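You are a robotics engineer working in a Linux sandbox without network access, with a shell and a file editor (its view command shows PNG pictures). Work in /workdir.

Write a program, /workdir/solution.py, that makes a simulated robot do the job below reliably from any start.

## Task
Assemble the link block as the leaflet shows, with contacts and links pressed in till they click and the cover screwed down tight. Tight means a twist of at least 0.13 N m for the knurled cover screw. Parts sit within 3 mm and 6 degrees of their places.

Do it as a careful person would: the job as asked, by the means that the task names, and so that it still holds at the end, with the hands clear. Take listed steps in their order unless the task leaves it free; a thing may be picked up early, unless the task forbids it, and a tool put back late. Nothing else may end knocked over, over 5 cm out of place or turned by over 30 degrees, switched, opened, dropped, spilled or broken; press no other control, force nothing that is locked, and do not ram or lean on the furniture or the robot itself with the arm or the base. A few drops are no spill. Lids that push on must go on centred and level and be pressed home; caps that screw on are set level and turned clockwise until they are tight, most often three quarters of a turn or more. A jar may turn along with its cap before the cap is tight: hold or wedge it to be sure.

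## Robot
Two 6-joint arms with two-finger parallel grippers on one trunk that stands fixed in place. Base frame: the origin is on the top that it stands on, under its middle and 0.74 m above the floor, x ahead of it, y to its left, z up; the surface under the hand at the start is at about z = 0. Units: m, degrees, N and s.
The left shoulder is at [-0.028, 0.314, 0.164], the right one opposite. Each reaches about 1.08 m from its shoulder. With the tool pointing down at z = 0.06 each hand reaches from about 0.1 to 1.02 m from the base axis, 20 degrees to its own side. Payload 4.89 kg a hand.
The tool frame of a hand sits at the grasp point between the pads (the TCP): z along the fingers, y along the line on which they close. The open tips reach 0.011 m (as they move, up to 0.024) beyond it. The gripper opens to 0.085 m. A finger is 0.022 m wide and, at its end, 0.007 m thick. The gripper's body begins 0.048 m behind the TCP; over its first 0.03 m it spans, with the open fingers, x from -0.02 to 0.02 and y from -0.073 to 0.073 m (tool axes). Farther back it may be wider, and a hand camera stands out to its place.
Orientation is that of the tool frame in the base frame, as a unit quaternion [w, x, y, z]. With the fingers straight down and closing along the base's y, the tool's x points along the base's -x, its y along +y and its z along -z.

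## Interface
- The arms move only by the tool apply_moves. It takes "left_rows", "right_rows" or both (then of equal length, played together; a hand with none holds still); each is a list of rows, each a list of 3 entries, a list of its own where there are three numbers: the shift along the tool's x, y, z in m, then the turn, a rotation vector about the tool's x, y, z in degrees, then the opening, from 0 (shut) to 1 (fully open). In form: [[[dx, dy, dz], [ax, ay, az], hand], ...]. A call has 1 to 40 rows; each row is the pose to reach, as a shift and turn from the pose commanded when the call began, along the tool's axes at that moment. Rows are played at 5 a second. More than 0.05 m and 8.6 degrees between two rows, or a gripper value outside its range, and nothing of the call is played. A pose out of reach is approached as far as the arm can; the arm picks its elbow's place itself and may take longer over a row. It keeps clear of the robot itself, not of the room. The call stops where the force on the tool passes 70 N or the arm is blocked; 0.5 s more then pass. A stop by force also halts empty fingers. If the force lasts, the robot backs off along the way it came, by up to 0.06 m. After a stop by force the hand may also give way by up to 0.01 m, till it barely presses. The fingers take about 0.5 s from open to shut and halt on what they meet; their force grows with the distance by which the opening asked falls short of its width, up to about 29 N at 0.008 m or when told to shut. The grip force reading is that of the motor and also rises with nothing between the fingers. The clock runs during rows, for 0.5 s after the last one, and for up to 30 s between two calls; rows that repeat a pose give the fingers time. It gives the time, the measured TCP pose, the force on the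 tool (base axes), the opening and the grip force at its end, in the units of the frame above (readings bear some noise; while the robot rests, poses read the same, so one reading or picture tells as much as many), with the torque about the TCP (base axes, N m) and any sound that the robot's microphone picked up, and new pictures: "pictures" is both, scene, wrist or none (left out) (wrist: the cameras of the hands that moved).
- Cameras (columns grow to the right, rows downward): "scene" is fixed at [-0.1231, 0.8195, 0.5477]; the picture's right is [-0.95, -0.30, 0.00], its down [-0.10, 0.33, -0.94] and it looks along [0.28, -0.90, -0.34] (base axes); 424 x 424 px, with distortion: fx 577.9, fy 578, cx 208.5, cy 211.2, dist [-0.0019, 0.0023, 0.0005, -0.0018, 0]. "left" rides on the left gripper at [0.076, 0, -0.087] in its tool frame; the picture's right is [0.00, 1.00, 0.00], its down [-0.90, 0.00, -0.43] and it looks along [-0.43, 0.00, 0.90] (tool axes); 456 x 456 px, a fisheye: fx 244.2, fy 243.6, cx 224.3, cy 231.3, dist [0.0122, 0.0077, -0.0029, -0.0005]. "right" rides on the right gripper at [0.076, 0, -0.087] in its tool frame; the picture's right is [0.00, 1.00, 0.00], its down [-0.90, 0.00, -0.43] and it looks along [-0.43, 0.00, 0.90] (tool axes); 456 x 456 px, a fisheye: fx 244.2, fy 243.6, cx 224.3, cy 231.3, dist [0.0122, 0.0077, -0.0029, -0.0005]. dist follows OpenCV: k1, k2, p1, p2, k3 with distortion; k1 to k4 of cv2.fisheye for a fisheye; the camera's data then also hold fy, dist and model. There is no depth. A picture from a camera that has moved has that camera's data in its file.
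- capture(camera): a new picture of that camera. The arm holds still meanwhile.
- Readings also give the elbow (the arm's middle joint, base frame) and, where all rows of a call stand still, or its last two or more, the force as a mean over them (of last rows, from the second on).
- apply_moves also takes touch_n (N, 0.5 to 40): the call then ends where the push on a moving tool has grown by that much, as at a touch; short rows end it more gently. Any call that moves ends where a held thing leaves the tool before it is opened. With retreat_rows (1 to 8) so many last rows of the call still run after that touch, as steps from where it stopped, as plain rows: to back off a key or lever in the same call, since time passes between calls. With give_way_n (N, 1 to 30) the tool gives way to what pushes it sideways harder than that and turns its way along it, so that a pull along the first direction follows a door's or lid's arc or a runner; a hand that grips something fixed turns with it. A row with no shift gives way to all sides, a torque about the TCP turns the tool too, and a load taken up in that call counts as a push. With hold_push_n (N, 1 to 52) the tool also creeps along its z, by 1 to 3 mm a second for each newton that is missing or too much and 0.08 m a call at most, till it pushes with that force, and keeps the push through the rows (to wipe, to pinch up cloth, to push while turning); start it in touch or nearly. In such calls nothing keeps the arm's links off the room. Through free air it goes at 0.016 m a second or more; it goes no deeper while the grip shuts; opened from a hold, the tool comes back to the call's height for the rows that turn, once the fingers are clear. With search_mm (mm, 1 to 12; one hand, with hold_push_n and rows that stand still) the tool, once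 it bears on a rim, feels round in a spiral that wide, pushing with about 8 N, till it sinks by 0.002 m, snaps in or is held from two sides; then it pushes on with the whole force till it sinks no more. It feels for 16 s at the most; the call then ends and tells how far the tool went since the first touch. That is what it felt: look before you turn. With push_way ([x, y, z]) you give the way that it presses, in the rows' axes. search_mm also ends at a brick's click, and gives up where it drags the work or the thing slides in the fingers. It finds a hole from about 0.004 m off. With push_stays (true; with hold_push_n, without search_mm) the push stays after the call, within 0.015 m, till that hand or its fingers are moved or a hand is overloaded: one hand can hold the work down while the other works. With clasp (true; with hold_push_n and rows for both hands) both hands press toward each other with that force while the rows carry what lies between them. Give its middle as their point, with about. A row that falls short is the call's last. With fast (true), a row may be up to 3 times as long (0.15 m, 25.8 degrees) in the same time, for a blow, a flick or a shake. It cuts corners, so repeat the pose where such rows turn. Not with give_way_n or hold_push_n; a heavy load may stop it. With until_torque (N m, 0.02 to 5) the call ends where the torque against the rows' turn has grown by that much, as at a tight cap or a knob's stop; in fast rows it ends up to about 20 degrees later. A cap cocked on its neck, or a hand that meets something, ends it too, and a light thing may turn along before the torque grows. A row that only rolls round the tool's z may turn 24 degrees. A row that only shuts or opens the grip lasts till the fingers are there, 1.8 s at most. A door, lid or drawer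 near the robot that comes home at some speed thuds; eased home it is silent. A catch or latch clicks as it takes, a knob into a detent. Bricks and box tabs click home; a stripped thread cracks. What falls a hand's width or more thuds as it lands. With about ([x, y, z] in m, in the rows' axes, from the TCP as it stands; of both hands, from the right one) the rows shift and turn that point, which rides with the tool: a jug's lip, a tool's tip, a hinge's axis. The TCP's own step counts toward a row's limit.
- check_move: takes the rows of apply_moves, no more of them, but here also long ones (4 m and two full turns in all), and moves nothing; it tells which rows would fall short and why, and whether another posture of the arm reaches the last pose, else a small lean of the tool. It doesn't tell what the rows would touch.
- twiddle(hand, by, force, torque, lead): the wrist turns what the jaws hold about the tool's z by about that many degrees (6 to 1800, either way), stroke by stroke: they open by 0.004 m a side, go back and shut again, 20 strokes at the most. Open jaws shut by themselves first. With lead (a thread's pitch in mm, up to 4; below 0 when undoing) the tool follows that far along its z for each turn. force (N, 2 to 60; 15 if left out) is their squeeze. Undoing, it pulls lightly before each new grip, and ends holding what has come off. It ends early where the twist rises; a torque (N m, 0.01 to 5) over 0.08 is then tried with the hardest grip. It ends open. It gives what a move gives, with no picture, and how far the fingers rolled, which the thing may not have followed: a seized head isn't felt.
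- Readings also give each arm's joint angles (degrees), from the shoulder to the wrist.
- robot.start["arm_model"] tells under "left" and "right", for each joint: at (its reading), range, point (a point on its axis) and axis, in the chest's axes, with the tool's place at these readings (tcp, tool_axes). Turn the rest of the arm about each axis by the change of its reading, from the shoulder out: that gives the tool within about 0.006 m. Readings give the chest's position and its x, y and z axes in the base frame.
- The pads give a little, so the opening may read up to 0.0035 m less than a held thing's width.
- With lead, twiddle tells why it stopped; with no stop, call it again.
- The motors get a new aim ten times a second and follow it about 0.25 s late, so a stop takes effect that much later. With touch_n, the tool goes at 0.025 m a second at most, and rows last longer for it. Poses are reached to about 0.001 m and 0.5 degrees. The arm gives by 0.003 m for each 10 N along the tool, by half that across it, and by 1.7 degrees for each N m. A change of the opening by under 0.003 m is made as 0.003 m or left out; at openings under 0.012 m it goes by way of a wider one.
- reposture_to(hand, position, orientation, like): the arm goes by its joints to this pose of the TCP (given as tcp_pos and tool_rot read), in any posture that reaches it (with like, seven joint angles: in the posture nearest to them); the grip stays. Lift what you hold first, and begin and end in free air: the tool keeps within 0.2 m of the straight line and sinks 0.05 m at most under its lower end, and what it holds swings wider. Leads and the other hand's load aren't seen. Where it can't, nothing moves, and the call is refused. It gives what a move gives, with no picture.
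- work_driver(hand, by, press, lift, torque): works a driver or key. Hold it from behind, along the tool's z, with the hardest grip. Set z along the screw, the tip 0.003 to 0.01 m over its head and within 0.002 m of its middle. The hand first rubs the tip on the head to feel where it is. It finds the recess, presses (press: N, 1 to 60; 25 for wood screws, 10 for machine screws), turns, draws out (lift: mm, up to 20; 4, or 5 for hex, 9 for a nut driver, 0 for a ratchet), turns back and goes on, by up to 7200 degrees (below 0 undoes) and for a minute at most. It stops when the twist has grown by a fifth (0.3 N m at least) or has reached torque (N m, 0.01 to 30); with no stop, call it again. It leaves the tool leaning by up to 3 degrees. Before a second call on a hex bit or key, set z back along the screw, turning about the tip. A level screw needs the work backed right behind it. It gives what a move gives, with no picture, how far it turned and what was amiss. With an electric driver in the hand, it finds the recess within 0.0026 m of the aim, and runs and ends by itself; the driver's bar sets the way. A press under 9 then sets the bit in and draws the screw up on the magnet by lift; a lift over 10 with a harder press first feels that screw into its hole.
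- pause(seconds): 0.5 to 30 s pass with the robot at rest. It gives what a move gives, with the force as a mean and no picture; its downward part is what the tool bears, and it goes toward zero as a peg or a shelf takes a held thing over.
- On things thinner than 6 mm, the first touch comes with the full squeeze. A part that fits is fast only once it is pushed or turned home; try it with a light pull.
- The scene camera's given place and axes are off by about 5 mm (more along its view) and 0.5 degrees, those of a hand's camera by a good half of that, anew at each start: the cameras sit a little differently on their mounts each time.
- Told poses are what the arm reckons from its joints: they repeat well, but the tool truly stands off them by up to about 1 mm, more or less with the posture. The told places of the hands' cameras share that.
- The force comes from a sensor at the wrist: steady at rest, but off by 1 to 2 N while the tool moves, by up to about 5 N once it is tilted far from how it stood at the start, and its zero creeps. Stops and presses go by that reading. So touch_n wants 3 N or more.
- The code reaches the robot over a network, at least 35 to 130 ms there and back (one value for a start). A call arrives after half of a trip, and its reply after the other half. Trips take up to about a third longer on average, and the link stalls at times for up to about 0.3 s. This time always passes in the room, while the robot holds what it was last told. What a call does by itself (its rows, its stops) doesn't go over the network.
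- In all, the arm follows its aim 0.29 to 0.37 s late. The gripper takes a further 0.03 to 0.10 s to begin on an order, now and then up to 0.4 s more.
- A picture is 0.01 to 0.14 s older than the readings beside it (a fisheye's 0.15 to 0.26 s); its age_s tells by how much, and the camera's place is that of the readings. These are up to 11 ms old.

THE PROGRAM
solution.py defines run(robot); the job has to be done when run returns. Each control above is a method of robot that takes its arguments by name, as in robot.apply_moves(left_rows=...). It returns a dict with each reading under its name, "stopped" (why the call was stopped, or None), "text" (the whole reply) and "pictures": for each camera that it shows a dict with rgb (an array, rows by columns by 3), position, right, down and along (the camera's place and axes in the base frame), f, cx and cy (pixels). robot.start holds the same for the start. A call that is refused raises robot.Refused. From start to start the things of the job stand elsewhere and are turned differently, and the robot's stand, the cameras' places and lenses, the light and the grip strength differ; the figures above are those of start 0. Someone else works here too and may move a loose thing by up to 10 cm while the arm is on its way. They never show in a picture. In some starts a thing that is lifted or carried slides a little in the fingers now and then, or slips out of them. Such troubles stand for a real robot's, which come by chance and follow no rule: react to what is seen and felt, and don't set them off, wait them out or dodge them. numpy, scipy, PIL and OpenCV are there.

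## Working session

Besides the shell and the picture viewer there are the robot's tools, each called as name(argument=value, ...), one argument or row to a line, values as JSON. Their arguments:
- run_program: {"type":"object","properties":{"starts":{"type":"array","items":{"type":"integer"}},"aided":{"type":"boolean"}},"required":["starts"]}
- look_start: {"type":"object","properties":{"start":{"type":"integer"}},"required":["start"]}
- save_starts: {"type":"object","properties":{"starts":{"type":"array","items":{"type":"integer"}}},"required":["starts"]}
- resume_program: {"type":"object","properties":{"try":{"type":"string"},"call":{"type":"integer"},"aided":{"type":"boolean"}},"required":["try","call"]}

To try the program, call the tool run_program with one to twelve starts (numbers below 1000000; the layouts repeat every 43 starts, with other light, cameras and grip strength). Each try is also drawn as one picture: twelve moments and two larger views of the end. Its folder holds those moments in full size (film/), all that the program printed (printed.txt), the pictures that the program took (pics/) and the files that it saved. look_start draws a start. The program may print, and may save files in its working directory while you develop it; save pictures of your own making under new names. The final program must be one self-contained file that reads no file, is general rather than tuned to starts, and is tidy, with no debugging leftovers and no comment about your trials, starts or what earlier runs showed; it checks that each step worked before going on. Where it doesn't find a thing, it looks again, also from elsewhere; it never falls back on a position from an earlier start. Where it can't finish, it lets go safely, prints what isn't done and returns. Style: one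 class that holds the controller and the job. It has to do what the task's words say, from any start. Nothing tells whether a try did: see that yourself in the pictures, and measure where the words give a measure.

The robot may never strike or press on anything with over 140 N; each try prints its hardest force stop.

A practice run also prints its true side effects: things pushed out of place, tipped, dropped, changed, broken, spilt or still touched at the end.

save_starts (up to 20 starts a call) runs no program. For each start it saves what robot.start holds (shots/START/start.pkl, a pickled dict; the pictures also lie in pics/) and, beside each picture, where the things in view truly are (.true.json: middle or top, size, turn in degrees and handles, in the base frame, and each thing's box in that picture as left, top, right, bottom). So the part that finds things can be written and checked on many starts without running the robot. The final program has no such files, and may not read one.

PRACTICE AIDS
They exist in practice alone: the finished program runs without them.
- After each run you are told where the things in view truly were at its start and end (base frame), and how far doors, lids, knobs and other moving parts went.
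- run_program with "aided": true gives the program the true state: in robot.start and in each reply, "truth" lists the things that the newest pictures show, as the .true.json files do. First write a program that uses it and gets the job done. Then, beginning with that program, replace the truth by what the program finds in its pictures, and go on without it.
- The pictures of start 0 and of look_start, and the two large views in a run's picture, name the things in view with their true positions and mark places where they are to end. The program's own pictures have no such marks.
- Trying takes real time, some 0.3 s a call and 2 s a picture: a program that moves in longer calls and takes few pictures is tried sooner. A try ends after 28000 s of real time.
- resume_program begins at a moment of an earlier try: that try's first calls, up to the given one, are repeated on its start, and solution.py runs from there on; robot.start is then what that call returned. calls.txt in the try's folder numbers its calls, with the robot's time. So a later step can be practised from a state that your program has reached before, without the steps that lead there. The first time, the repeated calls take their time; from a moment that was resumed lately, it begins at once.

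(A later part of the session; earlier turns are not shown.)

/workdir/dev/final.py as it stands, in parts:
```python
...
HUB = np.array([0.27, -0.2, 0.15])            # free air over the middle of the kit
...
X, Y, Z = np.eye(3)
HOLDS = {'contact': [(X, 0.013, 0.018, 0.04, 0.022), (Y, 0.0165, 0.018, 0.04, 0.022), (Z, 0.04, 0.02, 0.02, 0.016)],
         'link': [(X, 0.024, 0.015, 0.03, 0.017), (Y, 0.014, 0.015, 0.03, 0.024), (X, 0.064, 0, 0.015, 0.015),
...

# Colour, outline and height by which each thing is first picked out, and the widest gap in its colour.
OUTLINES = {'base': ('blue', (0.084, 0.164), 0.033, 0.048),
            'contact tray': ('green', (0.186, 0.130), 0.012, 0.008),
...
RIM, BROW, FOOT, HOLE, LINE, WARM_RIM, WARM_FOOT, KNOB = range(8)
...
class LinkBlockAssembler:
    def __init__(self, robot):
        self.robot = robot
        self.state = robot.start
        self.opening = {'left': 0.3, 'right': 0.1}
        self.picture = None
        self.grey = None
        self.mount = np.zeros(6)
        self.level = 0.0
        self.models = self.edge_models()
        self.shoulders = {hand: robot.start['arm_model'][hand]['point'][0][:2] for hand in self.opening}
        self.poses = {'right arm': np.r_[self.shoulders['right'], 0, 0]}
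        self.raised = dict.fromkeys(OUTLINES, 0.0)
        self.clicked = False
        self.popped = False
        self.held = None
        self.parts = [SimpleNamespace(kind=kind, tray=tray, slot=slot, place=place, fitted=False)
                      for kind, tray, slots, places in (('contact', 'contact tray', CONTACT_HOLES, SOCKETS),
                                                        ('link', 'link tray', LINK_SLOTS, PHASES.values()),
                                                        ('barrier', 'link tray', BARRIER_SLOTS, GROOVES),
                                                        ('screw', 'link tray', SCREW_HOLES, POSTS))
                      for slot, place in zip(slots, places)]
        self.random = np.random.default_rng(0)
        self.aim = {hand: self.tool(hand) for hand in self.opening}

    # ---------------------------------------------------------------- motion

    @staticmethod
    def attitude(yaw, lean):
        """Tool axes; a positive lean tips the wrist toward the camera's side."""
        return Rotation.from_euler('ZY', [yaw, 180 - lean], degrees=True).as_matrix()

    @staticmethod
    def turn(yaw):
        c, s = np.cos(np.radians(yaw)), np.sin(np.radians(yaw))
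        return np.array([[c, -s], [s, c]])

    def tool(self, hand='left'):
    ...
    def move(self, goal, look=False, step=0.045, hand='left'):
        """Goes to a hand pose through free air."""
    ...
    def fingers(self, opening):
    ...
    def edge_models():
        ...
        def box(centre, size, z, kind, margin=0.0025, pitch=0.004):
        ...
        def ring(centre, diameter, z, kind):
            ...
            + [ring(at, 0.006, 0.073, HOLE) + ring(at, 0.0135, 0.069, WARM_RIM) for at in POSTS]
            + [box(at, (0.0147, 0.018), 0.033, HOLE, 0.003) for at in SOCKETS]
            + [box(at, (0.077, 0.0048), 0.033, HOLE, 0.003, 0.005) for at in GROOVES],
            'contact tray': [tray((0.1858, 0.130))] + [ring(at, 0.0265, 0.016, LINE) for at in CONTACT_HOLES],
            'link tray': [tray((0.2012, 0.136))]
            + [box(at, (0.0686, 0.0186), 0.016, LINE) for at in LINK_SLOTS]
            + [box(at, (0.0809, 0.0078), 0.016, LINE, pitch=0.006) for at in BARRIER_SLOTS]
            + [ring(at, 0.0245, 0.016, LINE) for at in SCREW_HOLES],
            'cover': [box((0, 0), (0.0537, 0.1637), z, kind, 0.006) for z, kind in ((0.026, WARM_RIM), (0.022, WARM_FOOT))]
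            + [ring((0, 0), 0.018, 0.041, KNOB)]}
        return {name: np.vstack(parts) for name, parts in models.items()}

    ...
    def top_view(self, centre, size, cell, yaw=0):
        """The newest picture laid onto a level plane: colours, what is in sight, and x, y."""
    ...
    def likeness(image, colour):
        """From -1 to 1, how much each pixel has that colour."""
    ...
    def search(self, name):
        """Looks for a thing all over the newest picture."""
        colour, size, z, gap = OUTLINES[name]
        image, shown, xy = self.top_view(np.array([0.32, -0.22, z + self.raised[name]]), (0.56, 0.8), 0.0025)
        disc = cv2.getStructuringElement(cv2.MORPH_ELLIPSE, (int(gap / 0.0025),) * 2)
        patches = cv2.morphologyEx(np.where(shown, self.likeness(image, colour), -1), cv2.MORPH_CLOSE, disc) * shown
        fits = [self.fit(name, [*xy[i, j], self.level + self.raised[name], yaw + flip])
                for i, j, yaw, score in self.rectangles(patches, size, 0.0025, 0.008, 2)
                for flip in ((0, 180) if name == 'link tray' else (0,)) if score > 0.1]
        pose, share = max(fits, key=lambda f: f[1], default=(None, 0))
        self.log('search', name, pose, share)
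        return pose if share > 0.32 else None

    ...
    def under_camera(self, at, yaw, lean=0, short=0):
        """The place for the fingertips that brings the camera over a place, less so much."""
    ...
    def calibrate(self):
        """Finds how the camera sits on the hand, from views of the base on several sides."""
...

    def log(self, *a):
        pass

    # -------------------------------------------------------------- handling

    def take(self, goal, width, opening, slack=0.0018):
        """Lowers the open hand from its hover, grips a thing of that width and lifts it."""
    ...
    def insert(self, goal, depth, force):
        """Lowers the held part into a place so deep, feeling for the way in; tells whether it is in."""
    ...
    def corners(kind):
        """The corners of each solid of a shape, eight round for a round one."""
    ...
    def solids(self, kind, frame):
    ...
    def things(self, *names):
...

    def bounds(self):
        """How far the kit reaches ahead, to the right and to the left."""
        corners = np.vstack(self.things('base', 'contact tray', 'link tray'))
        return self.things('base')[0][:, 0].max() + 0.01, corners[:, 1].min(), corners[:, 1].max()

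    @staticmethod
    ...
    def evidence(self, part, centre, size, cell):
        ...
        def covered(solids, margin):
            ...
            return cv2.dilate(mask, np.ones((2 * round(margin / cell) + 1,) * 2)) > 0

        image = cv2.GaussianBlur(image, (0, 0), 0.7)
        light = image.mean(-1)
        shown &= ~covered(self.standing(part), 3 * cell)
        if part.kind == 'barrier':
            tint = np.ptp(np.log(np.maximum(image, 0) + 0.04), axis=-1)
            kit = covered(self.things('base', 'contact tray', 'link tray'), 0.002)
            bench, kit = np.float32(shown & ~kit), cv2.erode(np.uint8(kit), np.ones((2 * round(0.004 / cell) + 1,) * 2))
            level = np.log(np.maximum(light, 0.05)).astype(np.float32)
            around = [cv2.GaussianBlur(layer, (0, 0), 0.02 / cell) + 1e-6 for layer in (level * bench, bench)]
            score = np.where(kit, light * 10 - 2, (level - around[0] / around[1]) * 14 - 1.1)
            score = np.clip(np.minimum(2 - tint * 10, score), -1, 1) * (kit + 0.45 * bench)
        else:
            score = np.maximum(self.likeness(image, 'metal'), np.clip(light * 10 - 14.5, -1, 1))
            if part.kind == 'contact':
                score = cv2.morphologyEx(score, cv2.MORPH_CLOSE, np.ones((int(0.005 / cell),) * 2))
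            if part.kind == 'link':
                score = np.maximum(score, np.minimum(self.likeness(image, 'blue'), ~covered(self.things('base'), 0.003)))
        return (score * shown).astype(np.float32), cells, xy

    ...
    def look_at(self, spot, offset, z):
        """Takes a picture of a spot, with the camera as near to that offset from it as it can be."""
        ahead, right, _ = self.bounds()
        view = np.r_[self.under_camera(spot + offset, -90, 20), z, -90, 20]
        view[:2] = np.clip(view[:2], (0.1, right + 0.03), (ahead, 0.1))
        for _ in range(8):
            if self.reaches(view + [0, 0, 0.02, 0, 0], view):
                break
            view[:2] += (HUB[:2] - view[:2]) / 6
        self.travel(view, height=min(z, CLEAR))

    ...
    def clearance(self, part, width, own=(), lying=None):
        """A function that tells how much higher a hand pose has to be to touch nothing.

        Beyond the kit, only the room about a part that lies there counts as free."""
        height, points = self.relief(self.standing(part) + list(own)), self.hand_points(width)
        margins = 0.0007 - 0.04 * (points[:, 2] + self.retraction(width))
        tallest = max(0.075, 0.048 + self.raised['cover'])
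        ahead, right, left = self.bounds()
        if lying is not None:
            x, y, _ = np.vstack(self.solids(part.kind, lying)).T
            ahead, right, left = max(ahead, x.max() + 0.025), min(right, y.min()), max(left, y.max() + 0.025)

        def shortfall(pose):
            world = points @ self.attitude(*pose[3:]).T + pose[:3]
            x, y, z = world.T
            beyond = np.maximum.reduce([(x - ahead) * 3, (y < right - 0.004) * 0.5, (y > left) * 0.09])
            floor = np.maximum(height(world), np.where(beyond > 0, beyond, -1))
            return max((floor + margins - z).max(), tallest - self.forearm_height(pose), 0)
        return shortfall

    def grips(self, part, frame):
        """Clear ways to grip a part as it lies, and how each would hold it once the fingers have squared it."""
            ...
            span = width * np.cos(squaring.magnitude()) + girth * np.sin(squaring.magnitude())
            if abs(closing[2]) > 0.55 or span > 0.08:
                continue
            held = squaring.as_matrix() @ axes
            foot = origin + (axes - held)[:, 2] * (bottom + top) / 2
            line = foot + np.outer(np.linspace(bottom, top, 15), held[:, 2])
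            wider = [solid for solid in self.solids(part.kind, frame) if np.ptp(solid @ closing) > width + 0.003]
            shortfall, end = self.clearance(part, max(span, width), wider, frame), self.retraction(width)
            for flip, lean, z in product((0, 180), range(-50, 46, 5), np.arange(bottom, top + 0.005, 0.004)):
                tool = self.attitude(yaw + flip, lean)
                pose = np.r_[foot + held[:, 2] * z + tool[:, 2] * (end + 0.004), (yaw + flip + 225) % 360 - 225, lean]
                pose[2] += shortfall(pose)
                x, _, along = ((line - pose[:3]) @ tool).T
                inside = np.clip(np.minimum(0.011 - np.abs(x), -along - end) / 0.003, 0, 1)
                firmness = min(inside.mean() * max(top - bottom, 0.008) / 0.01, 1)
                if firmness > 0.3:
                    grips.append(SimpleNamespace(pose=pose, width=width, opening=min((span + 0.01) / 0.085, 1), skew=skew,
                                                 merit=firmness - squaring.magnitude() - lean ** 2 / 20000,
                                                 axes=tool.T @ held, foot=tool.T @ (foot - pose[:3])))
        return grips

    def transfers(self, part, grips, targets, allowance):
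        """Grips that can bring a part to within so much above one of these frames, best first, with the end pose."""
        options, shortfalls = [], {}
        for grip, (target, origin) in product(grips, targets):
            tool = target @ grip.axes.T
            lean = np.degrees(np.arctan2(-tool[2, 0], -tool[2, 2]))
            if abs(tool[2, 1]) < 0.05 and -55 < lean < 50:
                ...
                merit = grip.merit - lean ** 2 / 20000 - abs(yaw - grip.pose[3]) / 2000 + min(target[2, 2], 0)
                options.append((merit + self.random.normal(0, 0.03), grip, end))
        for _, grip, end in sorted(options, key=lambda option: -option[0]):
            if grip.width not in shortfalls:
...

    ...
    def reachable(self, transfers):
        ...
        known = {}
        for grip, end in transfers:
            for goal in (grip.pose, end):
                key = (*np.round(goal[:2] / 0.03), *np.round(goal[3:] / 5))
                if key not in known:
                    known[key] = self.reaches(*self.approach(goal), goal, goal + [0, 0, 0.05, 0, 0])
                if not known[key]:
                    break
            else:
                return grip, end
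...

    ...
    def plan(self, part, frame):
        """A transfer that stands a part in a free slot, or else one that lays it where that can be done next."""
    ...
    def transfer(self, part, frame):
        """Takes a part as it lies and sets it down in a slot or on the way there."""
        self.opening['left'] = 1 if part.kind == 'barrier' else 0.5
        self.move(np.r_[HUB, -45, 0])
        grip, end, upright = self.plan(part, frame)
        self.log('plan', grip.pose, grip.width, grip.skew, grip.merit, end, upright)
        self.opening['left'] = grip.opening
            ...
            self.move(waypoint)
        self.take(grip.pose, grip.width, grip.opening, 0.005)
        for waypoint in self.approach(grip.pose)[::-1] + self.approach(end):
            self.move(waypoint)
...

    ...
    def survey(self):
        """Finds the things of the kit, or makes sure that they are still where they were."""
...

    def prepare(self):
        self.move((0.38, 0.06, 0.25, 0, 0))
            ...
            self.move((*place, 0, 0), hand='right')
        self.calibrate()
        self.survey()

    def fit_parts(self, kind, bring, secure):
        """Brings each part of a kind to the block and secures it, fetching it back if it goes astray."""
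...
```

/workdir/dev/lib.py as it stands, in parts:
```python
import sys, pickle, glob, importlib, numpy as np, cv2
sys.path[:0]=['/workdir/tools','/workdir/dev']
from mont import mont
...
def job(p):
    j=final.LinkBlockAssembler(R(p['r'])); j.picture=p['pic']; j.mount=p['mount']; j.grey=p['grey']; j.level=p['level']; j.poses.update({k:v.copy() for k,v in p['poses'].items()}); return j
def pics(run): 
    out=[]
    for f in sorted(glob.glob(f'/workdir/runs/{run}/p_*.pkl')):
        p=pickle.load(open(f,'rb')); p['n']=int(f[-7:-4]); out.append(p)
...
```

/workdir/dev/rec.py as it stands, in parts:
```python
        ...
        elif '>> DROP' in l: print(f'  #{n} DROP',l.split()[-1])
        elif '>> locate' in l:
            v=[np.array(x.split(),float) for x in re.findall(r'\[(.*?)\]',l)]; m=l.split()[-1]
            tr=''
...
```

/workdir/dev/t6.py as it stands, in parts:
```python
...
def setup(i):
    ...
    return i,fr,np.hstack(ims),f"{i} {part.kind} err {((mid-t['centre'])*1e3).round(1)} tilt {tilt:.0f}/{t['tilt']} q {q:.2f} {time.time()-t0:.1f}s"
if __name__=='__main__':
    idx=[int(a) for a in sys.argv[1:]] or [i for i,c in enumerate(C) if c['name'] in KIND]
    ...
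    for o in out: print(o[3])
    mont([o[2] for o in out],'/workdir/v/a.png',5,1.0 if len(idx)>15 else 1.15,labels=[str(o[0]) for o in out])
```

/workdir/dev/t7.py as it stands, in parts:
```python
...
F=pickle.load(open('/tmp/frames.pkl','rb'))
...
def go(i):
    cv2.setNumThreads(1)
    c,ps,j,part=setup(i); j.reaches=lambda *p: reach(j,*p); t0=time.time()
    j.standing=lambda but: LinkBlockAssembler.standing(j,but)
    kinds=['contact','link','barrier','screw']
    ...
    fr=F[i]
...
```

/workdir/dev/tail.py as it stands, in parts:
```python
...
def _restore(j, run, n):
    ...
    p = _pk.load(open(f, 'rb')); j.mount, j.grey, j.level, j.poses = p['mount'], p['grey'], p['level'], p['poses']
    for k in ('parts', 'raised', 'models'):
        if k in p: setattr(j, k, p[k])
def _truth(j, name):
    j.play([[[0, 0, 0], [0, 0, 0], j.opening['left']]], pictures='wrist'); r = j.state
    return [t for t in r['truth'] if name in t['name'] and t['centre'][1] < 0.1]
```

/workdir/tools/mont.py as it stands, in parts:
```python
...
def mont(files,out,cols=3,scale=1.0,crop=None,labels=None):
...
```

```bash
cd /workdir; cat > dev/t8.py <<'E'
"""planner on a logged case, reach emulated"""
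import sys,re; sys.path.insert(0,'/workdir/dev')
from lib import *
def load(run,n):
    import glob
    f=[f for f in sorted(glob.glob(f'/workdir/runs/{run}/p_*.pkl')) if int(f[-7:-4])<=n][-1]
    p=pickle.load(open(f,'rb')); j=job(p); cur=0; fr=None
    for l in open(f'/workdir/runs/{run}/log.txt'):
        if l.startswith('#'): cur=int(l[1:].split()[0])
        if '>> locate' in l and cur<=n:
            v=[np.array(x.split(),float) for x in re.findall(r'\[(.*?)\]',l)]
            u,_,w=np.linalg.svd(np.stack([v[3],np.cross(v[2],v[3]),v[2]],1)); fr=(u@w,v[1])
    j.parts,j.raised=p['parts'],p['raised']
    return j,[q for q in j.parts if not q.fitted][0],fr
def reach(j,*poses):
    for p in poses:
        w=p[:3]-j.attitude(*p[3:])[:,2]*0.266
        d=np.hypot(w[0]-0.06,w[1]-0.42); z=j.attitude(*p[3:])[:,2]; u=(w[:2]-(0.06,0.42))/d
        a=np.arctan2(z[:2]@u,-z[2]); r=np.sqrt(d*d-0.127**2)-0.1*np.cos(a); h=w[2]-0.164-0.1*np.sin(a)
        if np.hypot(r,h)>0.80: return False
    return True
S=[1e3,1e3,1e3,1,1]
if __name__=='__main__':
    ims=[]
    for a in sys.argv[1:]:
        run,n=a.split(':'); j,part,fr=load(run,int(n)); j.reaches=lambda *p: reach(j,*p); j.fingers=lambda o: j.opening.update(left=o)
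        g=j.grips(part,fr); print(a,part.kind,len(g),np.array(j.bounds())*1e3)
        for x in sorted(g,key=lambda x:-x.merit)[:max(len(g),1):max(len(g)//5,1)]: print('  ',x.pose*S,x.width,x.skew,round(x.merit,2))
        try: gr,end,up=j.plan(part,fr); print('  plan',gr.pose*S,gr.width,end*S,up)
        except Exception as e: print('  ',repr(e))
        ims.append([p for p in pics(run) if p['n']<=int(n)][-2]['pic']['rgb'][:280])
    mont(ims,'/workdir/v/a.png',3,1.0)
E
python3 dev/t8.py 041_start44:174 041_start48:398 041_start47:442 041_start38:193; tail -3 runs/041_start48/log.txt | cut -c1-200
```

```text
041_start44:174 contact 0 [ 404.02 -512.33   65.6 ]
   RuntimeError('a contact lies where the hand cannot take it')
041_start48:398 screw 0 [ 401.66 -517.44   69.28]
   RuntimeError('a screw lies where the hand cannot take it')
041_start47:442 screw 25 [ 429.74 -511.02   75.67]
   [ 250.74 -527.55    5.17  -91.12   15.  ] 0.02 45 0.2
   [ 250.63 -532.86    6.27  -91.12   35.  ] 0.02 45 0.15
   [ 251.03 -524.86    4.96  -91.12   15.  ] 0.0235 -45 0.0
   [ 255.01 -525.98    5.39  -91.12   30.  ] 0.0235 -45 -0.03
   [ 251.   -526.22    6.14  -91.12   35.  ] 0.0235 -45 -0.05
  plan [ 250.64 -532.23    5.46  -91.12   25.  ] 0.02 [ 289.8   -46.28   21.28 -203.31   24.36] False
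041_start38:193 link 68 [ 438.57 -513.35   71.6 ]
   [ 219.25 -451.4    11.95  -71.81    0.  ] 0.064 0 0.99
   [ 222.87 -462.4    14.02  108.19  -20.  ] 0.064 0 0.97
   [ 223.84 -465.37   14.95  -71.81   15.  ] 0.064 0 0.72
   [ 220.78 -448.15   11.84  -93.81    5.  ] 0.064 -22 0.55
   [ 220.07 -458.8    15.92   86.19  -20.  ] 0.064 -22 0.22
   [ 220.13 -457.96   18.29   86.19  -40.  ] 0.064 -22 -0.11
  plan [ 222.59 -461.57   14.24  -71.81   15.  ] 0.064 [ 341.76  -37.06   14.1  -193.33   12.94] False
   >> locate [ 0.3875 -0.4735] [ 0.397  -0.4621  0.0023] [-0.4288 -0.7577  0.4921] [ 0.8939 -0.4346  0.1098] 1.1349
#399 t692.6 move<transfer<retrieve [ 269.9 -199.3  150.1] F [ 0.5 -0.6 -0.1] o 0.0424 0.1  
#400 t695.1 move<travel<withdraw [ 359.5 -200.1  230.4] F [ 0.  -0.7 -0.2] o 0.0424 0.  
```

View /workdir/v/a.png

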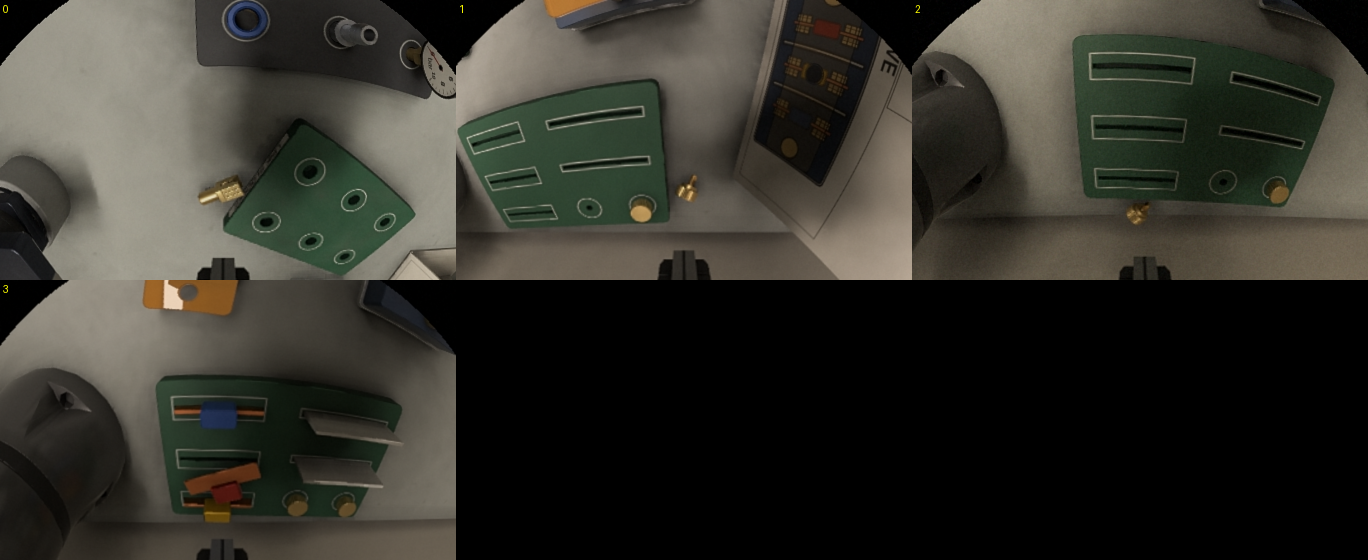

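```bash
cd /workdir; python3 - <<'E'
s=open('dev/final.py').read()
def rep(a,b,n=1):
    global s
    assert s.count(a)==n,(a,s.count(a))
    s=s.replace(a,b)
a=s.index("HOLDS = {"); b=s.index("\n# Colour, outline and height")
s=s[:a]+'''HOLDS = {'contact': [(X, 0.013, 0.018, 0.04, 0.022), (Y, 0.0165, 0.018, 0.04, 0.022), (Z, 0.04, 0.02, 0.02, 0.016),
                     (X, 0.012, 0, 0.018, 0.018), (Y, 0.012, 0, 0.018, 0.018)],
         'link': [(X, 0.024, 0.015, 0.03, 0.017), (Y, 0.014, 0.015, 0.03, 0.024), (X, 0.064, 0, 0.015, 0.015),
                  (Z, 0.03, 0.015, 0.015, 0.024)],
         'barrier': [(X, 0.076, 0, 0.042, 0.02), (Y, 0.003, 0.025, 0.042, 0.025), (Z, 0.042, 0.021, 0.021, 0.022)],
         'screw': [(Z, 0.0235, 0.012, 0.012, 0.014)]
         + [(X * np.cos(angle) + Y * np.sin(angle), *hold) for angle in np.radians((0, 45, 90, 135))
            for hold in ((0.02, 0.0125, 0.0235, 0.014), (0.006, 0, 0.009, 0.006))]}
'''+s[b:]
rep("""        ahead, right, left = self.bounds()
        if lying is not None:
            x, y, _ = np.vstack(self.solids(part.kind, lying)).T
            ahead, right, left = max(ahead, x.max() + 0.025), min(right, y.min()), max(left, y.max() + 0.025)
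""","""        ahead, right, left = self.bounds()
        if lying is not None:
            x, y, _ = np.vstack(self.solids(part.kind, lying)).T
            ahead, right, left = max(ahead, x.max() + 0.025), min(right, y.min() + 0.003), max(left, y.max() + 0.025)
""")
rep("[(x - ahead) * 3, (y < right - 0.004) * 0.5, (y > left) * 0.09]","[(x - ahead) * 2, (y < right) * 0.5, (y > left) * 0.09]")
rep("corners[:, 1].min(), corners[:, 1].max()","corners[:, 1].min() - 0.004, corners[:, 1].max()")
rep("""        for grip, end in transfers:
            for goal in (grip.pose, end):
                key = (*np.round(goal[:2] / 0.03), *np.round(goal[3:] / 5))
                if key not in known:
""","""        for grip, end in transfers:
            opening = 1 if grip.opening > 0.5 else 0.5
            for goal in (grip.pose, end):
                key = (opening, *np.round(goal[:2] / 0.01), *np.round(goal[3:] / 5))
                if key not in known:
                    if opening != self.opening['left']:
                        self.fingers(opening)
""")
rep("""        self.opening['left'] = 1 if part.kind == 'barrier' else 0.5
        self.move(np.r_[HUB, -45, 0])
        grip, end, upright = self.plan(part, frame)
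""","""        self.opening['left'] = 0.5
        self.move(np.r_[HUB, -45, 0])
        grip, end, upright = self.plan(part, frame)
""")
rep("""        self.take(grip.pose, grip.width, grip.opening, 0.005)
""","""        part.misses.append(grip.width)
        self.take(grip.pose, grip.width, grip.opening, 0.005)
        part.misses.clear()
""")
rep("""        options, shortfalls = [], {}
        for grip, (target, origin) in product(grips, targets):""","""        options, shortfalls = [], {}
        for grip, (target, origin) in product(grips, targets):""")
rep("""                options.append((merit + self.random.normal(0, 0.03), grip, end))""","""                options.append((merit - part.misses.count(grip.width) / 2 + self.random.normal(0, 0.03), grip, end))""")
rep("place=place, fitted=False)","place=place, fitted=False, misses=[])")
open('dev/final.py','w').write(s)
t=open('dev/t8.py').read()
t=t.replace("    return j,[q","    for q in j.parts: q.misses=[]\n    return j,[q")
open('dev/t8.py','w').write(t)
t=open('dev/t7.py').read()
t=t.replace("t0=time.time()\n    j.standing","t0=time.time(); j.fingers=lambda o: j.opening.update(left=o)\n    j.standing")
open('dev/t7.py','w').write(t)
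E
python3 dev/t8.py 041_start44:174 041_start48:398 041_start47:442
```

```text
041_start44:174 contact 207 [ 404.02 -516.33   65.6 ]
   [ 200.14  -12.85    3.54 -155.66    0.  ] 0.012 0 0.99
   [213.65  -6.74   8.12  24.34  45.  ] 0.012 0 0.85
   [ 204.73  -10.79    3.72 -177.66  -15.  ] 0.012 -22 0.6
   [209.69 -10.58   5.77   2.34  30.  ] 0.012 -22 0.57
   [ 204.73  -10.77    7.36 -155.66  -15.  ] 0.012 0 0.41
   [213.98 -10.41  10.31   2.34  35.  ] 0.012 -22 -0.13
  plan [ 201.09  -12.42    3.68 -155.66  -15.  ] 0.012 [375.87 -61.1   22.55 -27.9  -14.38] False
041_start48:398 screw 0 [ 401.66 -521.44   69.28]
   RuntimeError('a screw lies where the hand cannot take it')
041_start47:442 screw 7 [ 429.74 -515.02   75.67]
   [ 255.01 -525.98    5.39  -91.12   30.  ] 0.0235 -45 -0.03
   [ 251.01 -525.9     5.39  -91.12   30.  ] 0.0235 -45 -0.03
   [ 255.   -526.29    6.14  -91.12   35.  ] 0.0235 -45 -0.05
   [ 251.   -526.22    6.14  -91.12   35.  ] 0.0235 -45 -0.05
   [ 250.81 -523.9     5.24  -91.12   20.  ] 0.02 45 -0.07
   [ 250.8  -524.23    5.37  -91.12   25.  ] 0.02 45 -0.21
   [ 250.79 -524.55    6.7   -91.12   30.  ] 0.02 45 -0.51
  plan [ 251.   -526.22    6.14  -91.12   35.  ] 0.0235 [ 295.66  -48.39   21.19 -113.31  -10.26] False
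```

```bash
cd /workdir; python3 - <<'E'
s=open('dev/final.py').read()
def rep(a,b,n=1):
    global s
    assert s.count(a)==n,(a,s.count(a))
    s=s.replace(a,b)
rep("""            for flip, lean, z in product((0, 180), range(-50, 46, 5), np.arange(bottom, top + 0.005, 0.004)):
""","""            stations = np.arange(bottom - 0.004, top + 0.005, 0.004) if top > bottom else [top]
            for flip, lean, z in product((0, 180), range(-50, 46, 5), stations):
""")
rep("""            'cover': [box((0, 0), (0.0537, 0.1637), z, kind, 0.006) for z, kind in ((0.026, WARM_RIM), (0.022, WARM_FOOT))]
            + [ring((0, 0), 0.018, 0.041, KNOB)]}
""","""            'cover': [box((0, 0), (0.0537, 0.1637), 0.026, WARM_RIM, 0.006),
                      box((0, 0), (0.0537, 0.1637), 0.022, WARM_FOOT, 0.006), ring((0, 0), 0.018, 0.041, KNOB)]}
""")
rep("""            bench, kit = np.float32(shown & ~kit), cv2.erode(np.uint8(kit), np.ones((2 * round(0.004 / cell) + 1,) * 2))
""","""            bench = np.float32(shown & ~kit)
            kit = cv2.erode(np.uint8(kit), np.ones((2 * round(0.004 / cell) + 1,) * 2))
""")
rep("""                score = np.maximum(score, np.minimum(self.likeness(image, 'blue'), ~covered(self.things('base'), 0.003)))
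""","""                off_base = ~covered(self.things('base'), 0.003)
                score = np.maximum(score, np.minimum(self.likeness(image, 'blue'), off_base))
""")
rep("""                    grips.append(SimpleNamespace(pose=pose, width=width, opening=min((span + 0.01) / 0.085, 1), skew=skew,
                                                 merit=firmness - squaring.magnitude() - lean ** 2 / 20000,
                                                 axes=tool.T @ held, foot=tool.T @ (foot - pose[:3])))
""","""                    grips.append(SimpleNamespace(pose=pose, width=width, opening=min((span + 0.01) / 0.085, 1),
                                                 merit=firmness - squaring.magnitude() - lean ** 2 / 20000,
                                                 skew=skew, axes=tool.T @ held, foot=tool.T @ (foot - pose[:3])))
""")
open('dev/final.py','w').write(s)
E
cat > dev/build.py <<'E'
import re
s=open('/workdir/dev/final.py').read()
s=s.replace("    def log(self, *a):\n        pass\n\n","")
s='\n'.join(l for l in s.split('\n') if not l.strip().startswith('self.log('))
assert 'self.log' not in s
compile(s,'solution.py','exec')
for i,l in enumerate(s.split('\n'),1):
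    if len(l)>120: print('long',i,len(l),l[:60])
open('/workdir/solution.py','w').write(s); print(len(s.split('\n')),'lines')
E
python3 dev/build.py; python3 -m pyflakes solution.py 2>&1 | head; python3 dev/t7.py | grep -o 'NONE' | wc -l;  python3 dev/t8.py 041_start48:398
```

```text
1188 lines
python3.13: No module named pyflakes
5
041_start48:398 screw 0 [ 401.66 -521.44   69.28]
   RuntimeError('a screw lies where the hand cannot take it')
```

```bash
cd /workdir; python3 dev/t7.py | grep -o '[0-9]* [a-z]* t[0-9]* NONE'; python3 - <<'E'
import sys; sys.path.insert(0,'/workdir/dev')
from t7 import *
for i in (22,13,43,41,39,4):
    c,ps,j,part=setup(i); print(i,c['truth']['centre'],np.array(j.bounds())*1e3,len(j.grips(part,F[i])))
E
```

```text
6 link t90 NONE
31 scre t90 NONE
39 scre t90 NONE
40 scre t180 NONE
42 link t90 NONE
22 [0.478, -0.481, 0.01] [ 443.26 -509.     43.97] 2
13 [0.444, -0.416, 0.012] [ 443.41 -514.98   42.32] 1415
43 [0.329, -0.409, 0.036] [ 376.87 -527.26   28.78] 1362
41 [0.272, -0.348, 0.016] [ 376.87 -527.06   28.78] 168
39 [0.279, -0.521, 0.01] [ 376.87 -526.8    28.78] 0
4 [0.357, -0.488, 0.024] [ 445.89 -509.37   55.41] 56
```

```bash
cd /workdir; python3 - <<'E'
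import sys; sys.path.insert(0,'/workdir/dev')
from lib import *
ims=[]
for d in sorted(glob.glob('runs/039_*'))+sorted(glob.glob('runs/041_*')):
    run=d.split('/')[-1]; out=[]
    fs=sorted(glob.glob(d+'/p_*.pkl'))
    P=[pickle.load(open(f,'rb')) for f in fs[:70]]
    sv=[p for p in P if 'survey' in p['who']][:1]
    lt=[p for p in P if 'hover' in p['who'] and p['r']['left_tcp_pos'][1]<-0.33 and p['r']['left_tcp_pos'][2]>0.14][:2]
    for p in sv+lt:
        j=job(p); im,sh,xy=j.top_view(np.array([0.3,-0.54,j.level]),(0.4,0.1),0.001)
        lg=np.log(np.maximum(im.mean(-1),0.05)); step=lg[:,4:]-lg[:,:-4]; prof=np.median(step,0)
        k=prof.argmax(); k2=prof.argmin()
        out.append(f'{xy[0,k+2,1]*1e3:.0f}({prof[k]:.2f}) {xy[0,k2+2,1]*1e3:.0f}({prof[k2]:.2f})')
        if len(ims)<18: ims.append(np.clip(im*170,0,255).astype(np.uint8).transpose(1,0,2)[::-1])
    print(run,out)
mont(ims,'/workdir/v/a.png',3,1.0)
E
```

```text
039_start28 ['-535(0.15) -545(-0.08)', '-538(0.25) -552(-0.06)', '-537(0.25) -554(-0.06)']
039_start29 ['-537(0.25) -547(-0.08)', '-539(0.27) -558(-0.05)', '-539(0.29) -555(-0.05)']
039_start30 ['-539(0.15) -549(-0.07)', '-540(0.21) -556(-0.05)', '-540(0.24) -558(-0.05)']
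039_start31 ['-536(0.13) -545(-0.08)', '-540(0.17) -558(-0.05)', '-540(0.17) -554(-0.04)']
039_start32 ['-536(0.19) -545(-0.07)', '-538(0.25) -557(-0.05)', '-539(0.25) -554(-0.05)']
039_start33 ['-536(0.22) -548(-0.08)', '-540(0.31) -557(-0.05)', '-540(0.31) -557(-0.06)']
039_start34 ['-538(0.17) -547(-0.08)', '-540(0.21) -553(-0.05)', '-539(0.25) -559(-0.06)']
039_start35 ['-537(0.17) -547(-0.07)', '-538(0.23) -556(-0.05)', '-539(0.21) -553(-0.05)']
041_start36 ['-537(0.21) -548(-0.09)', '-537(0.21) -554(-0.05)', '-537(0.22) -552(-0.05)']
041_start37 ['-535(0.16) -543(-0.07)', '-539(0.22) -554(-0.06)', '-538(0.24) -558(-0.05)']
041_start38 ['-535(0.18) -546(-0.07)', '-537(0.28) -552(-0.05)', '-537(0.26) -556(-0.06)']
041_start39 ['-538(0.12) -549(-0.07)', '-541(0.22) -556(-0.05)', '-540(0.24) -559(-0.06)']
041_start44 ['-538(0.27) -548(-0.08)']
041_start46 ['-536(0.20) -544(-0.07)', '-539(0.21) -555(-0.05)', '-538(0.27) -555(-0.05)']
041_start47 ['-535(0.20) -544(-0.08)', '-537(0.27) -555(-0.06)', '-537(0.23) -555(-0.05)']
041_start48 ['-535(0.18) -546(-0.07)', '-539(0.22) -554(-0.04)', '-539(0.25) -553(-0.04)']
```

View /workdir/v/a.png

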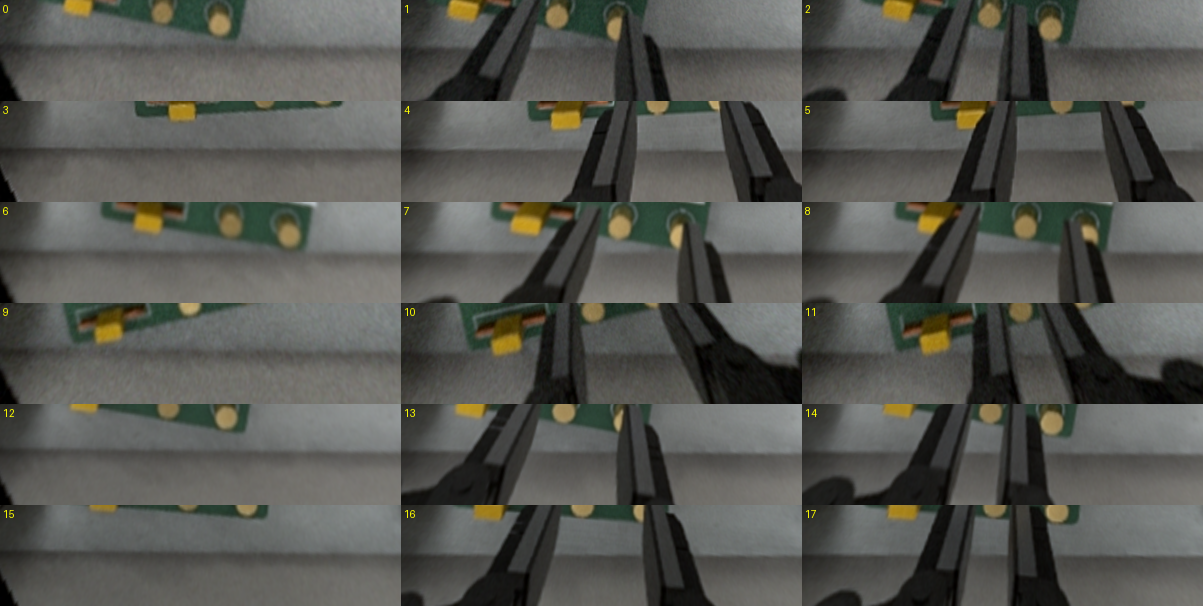

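```bash
cd /workdir; python3 - <<'E'
s=open('dev/final.py').read()
def rep(a,b,n=1):
    global s
    assert s.count(a)==n,(a,s.count(a))
    s=s.replace(a,b)
a=s.index("    def bounds(self):"); b=s.index("    @staticmethod\n    def paint")
s=s[:a]+'''    def bounds(self):
        """How far the kit reaches ahead and to the left."""
        return self.things('base')[0][:, 0].max() + 0.01, self.things('contact tray')[0][:, 1].max()

'''+s[b:]
rep("""        ahead, right, _ = self.bounds()
        view = np.r_[self.under_camera(spot + offset, -90, 20), z, -90, 20]
        view[:2] = np.clip(view[:2], (0.1, right + 0.03), (ahead, 0.1))
""","""        view = np.r_[self.under_camera(spot + offset, -90, 20), z, -90, 20]
        view[:2] = np.clip(view[:2], (0.1, self.wall + 0.045), (self.bounds()[0], 0.1))
""")
rep("""        ahead, right, left = self.bounds()
        if lying is not None:
            x, y, _ = np.vstack(self.solids(part.kind, lying)).T
            ahead, right, left = max(ahead, x.max() + 0.025), min(right, y.min() + 0.003), max(left, y.max() + 0.025)
""","""        ahead, left = self.bounds()
        if lying is not None:
            ahead, left = np.maximum((ahead, left), np.vstack(self.solids(part.kind, lying)).max(0)[:2] + 0.025)
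""")
rep("(y < right) * 0.5","(y < self.wall + 0.002) * 0.5")
rep("""        self.level = 0.0
""","""        self.level = 0.0
        self.wall = None
""")
rep("""    def prepare(self):""","""    def find_wall(self):
        \"\"\"Finds the wall behind the link tray by the shadow at its foot; the tray's edge if none shows.\"\"\"
        edge = self.things('link tray')[0][:, 1].min()
        image, _, xy = self.top_view(np.array([self.poses['link tray'][0], edge - 0.035, self.level]), (0.4, 0.07), 0.001)
        light = np.log(np.maximum(image.mean(-1), 0.05))
        steps = np.median(light[:, 4:] - light[:, :-4], 0)
        self.wall = xy[0, steps.argmax() + 2, 1] if steps.max() > 0.08 else edge
        self.log('wall', self.wall, steps.max())

    def prepare(self):""".replace("""        image, _, xy = self.top_view(np.array([self.poses['link tray'][0], edge - 0.035, self.level]), (0.4, 0.07), 0.001)
""","""        behind = np.array([self.poses['link tray'][0], edge - 0.035, self.level])
        image, _, xy = self.top_view(behind, (0.36, 0.07), 0.001)
"""))
rep("""        self.calibrate()
        self.survey()
""","""        self.calibrate()
        self.survey()
        self.find_wall()
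""")
open('dev/final.py','w').write(s)
t=open('dev/lib.py').read()
t=t.replace("j.picture=p['pic']; j.mount","j.wall=-0.536; j.picture=p['pic']; j.mount")
open('dev/lib.py','w').write(t)
t=open('dev/tail.py').read()
t=t.replace("    for k in ('parts', 'raised', 'models'):","    j.wall = -0.536\n    for k in ('parts', 'raised', 'models'):").replace("        if k in p: setattr(j, k, p[k])\n","        if k in p: setattr(j, k, p[k])\n    for q in j.parts: q.misses = []\n")
open('dev/tail.py','w').write(t)
E
python3 dev/t7.py | grep -o '[0-9]* [a-z]* t[0-9]* NONE'; python3 dev/t8.py 041_start48:398 041_start47:442 | grep -v '^   \['; python3 - <<'E'
import sys; sys.path.insert(0,'/workdir/dev')
from lib import *
out=[]
for d in sorted(glob.glob('runs/039_*'))+sorted(glob.glob('runs/041_*'))+sorted(glob.glob('runs/03[14]_*')):
    P=[pickle.load(open(f,'rb')) for f in sorted(glob.glob(d+'/p_*.pkl'))[:14]]
    k=[i for i,p in enumerate(P) if 'survey' in p['who']]
    if not k: continue
    j=job(P[k[0]]); j.poses.update(P[k[0]+1]['poses']); j.log=lambda *a: out.append(f'{a[1]*1e3:.0f}({a[2]:.2f})'); j.find_wall()
print(out)
E
```

```text
31 scre t90 NONE
39 scre t90 NONE
40 scre t180 NONE
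42 link t90 NONE
041_start48:398 screw 0 [401.66  69.28]
   RuntimeError('a screw lies where the hand cannot take it')
041_start47:442 screw 0 [429.74  75.67]
   RuntimeError('a screw lies where the hand cannot take it')
['-534(0.14)', '-537(0.24)', '-538(0.14)', '-536(0.13)', '-535(0.19)', '-536(0.23)', '-538(0.17)', '-537(0.17)', '-538(0.22)', '-534(0.16)', '-535(0.17)', '-538(0.11)', '-538(0.26)', '-536(0.21)', '-535(0.19)', '-535(0.18)', '-537(0.15)', '-535(0.29)', '-535(0.18)', '-536(0.18)', '-538(0.16)', '-536(0.14)', '-536(0.24)', '-537(0.14)', '-536(0.17)', '-526(0.03)', '-537(0.28)', '-537(0.18)', '-536(0.21)']
```

```bash
cd /workdir; cat dev/final.py dev/tail.py > solution.py
```

```text
(no output)
```

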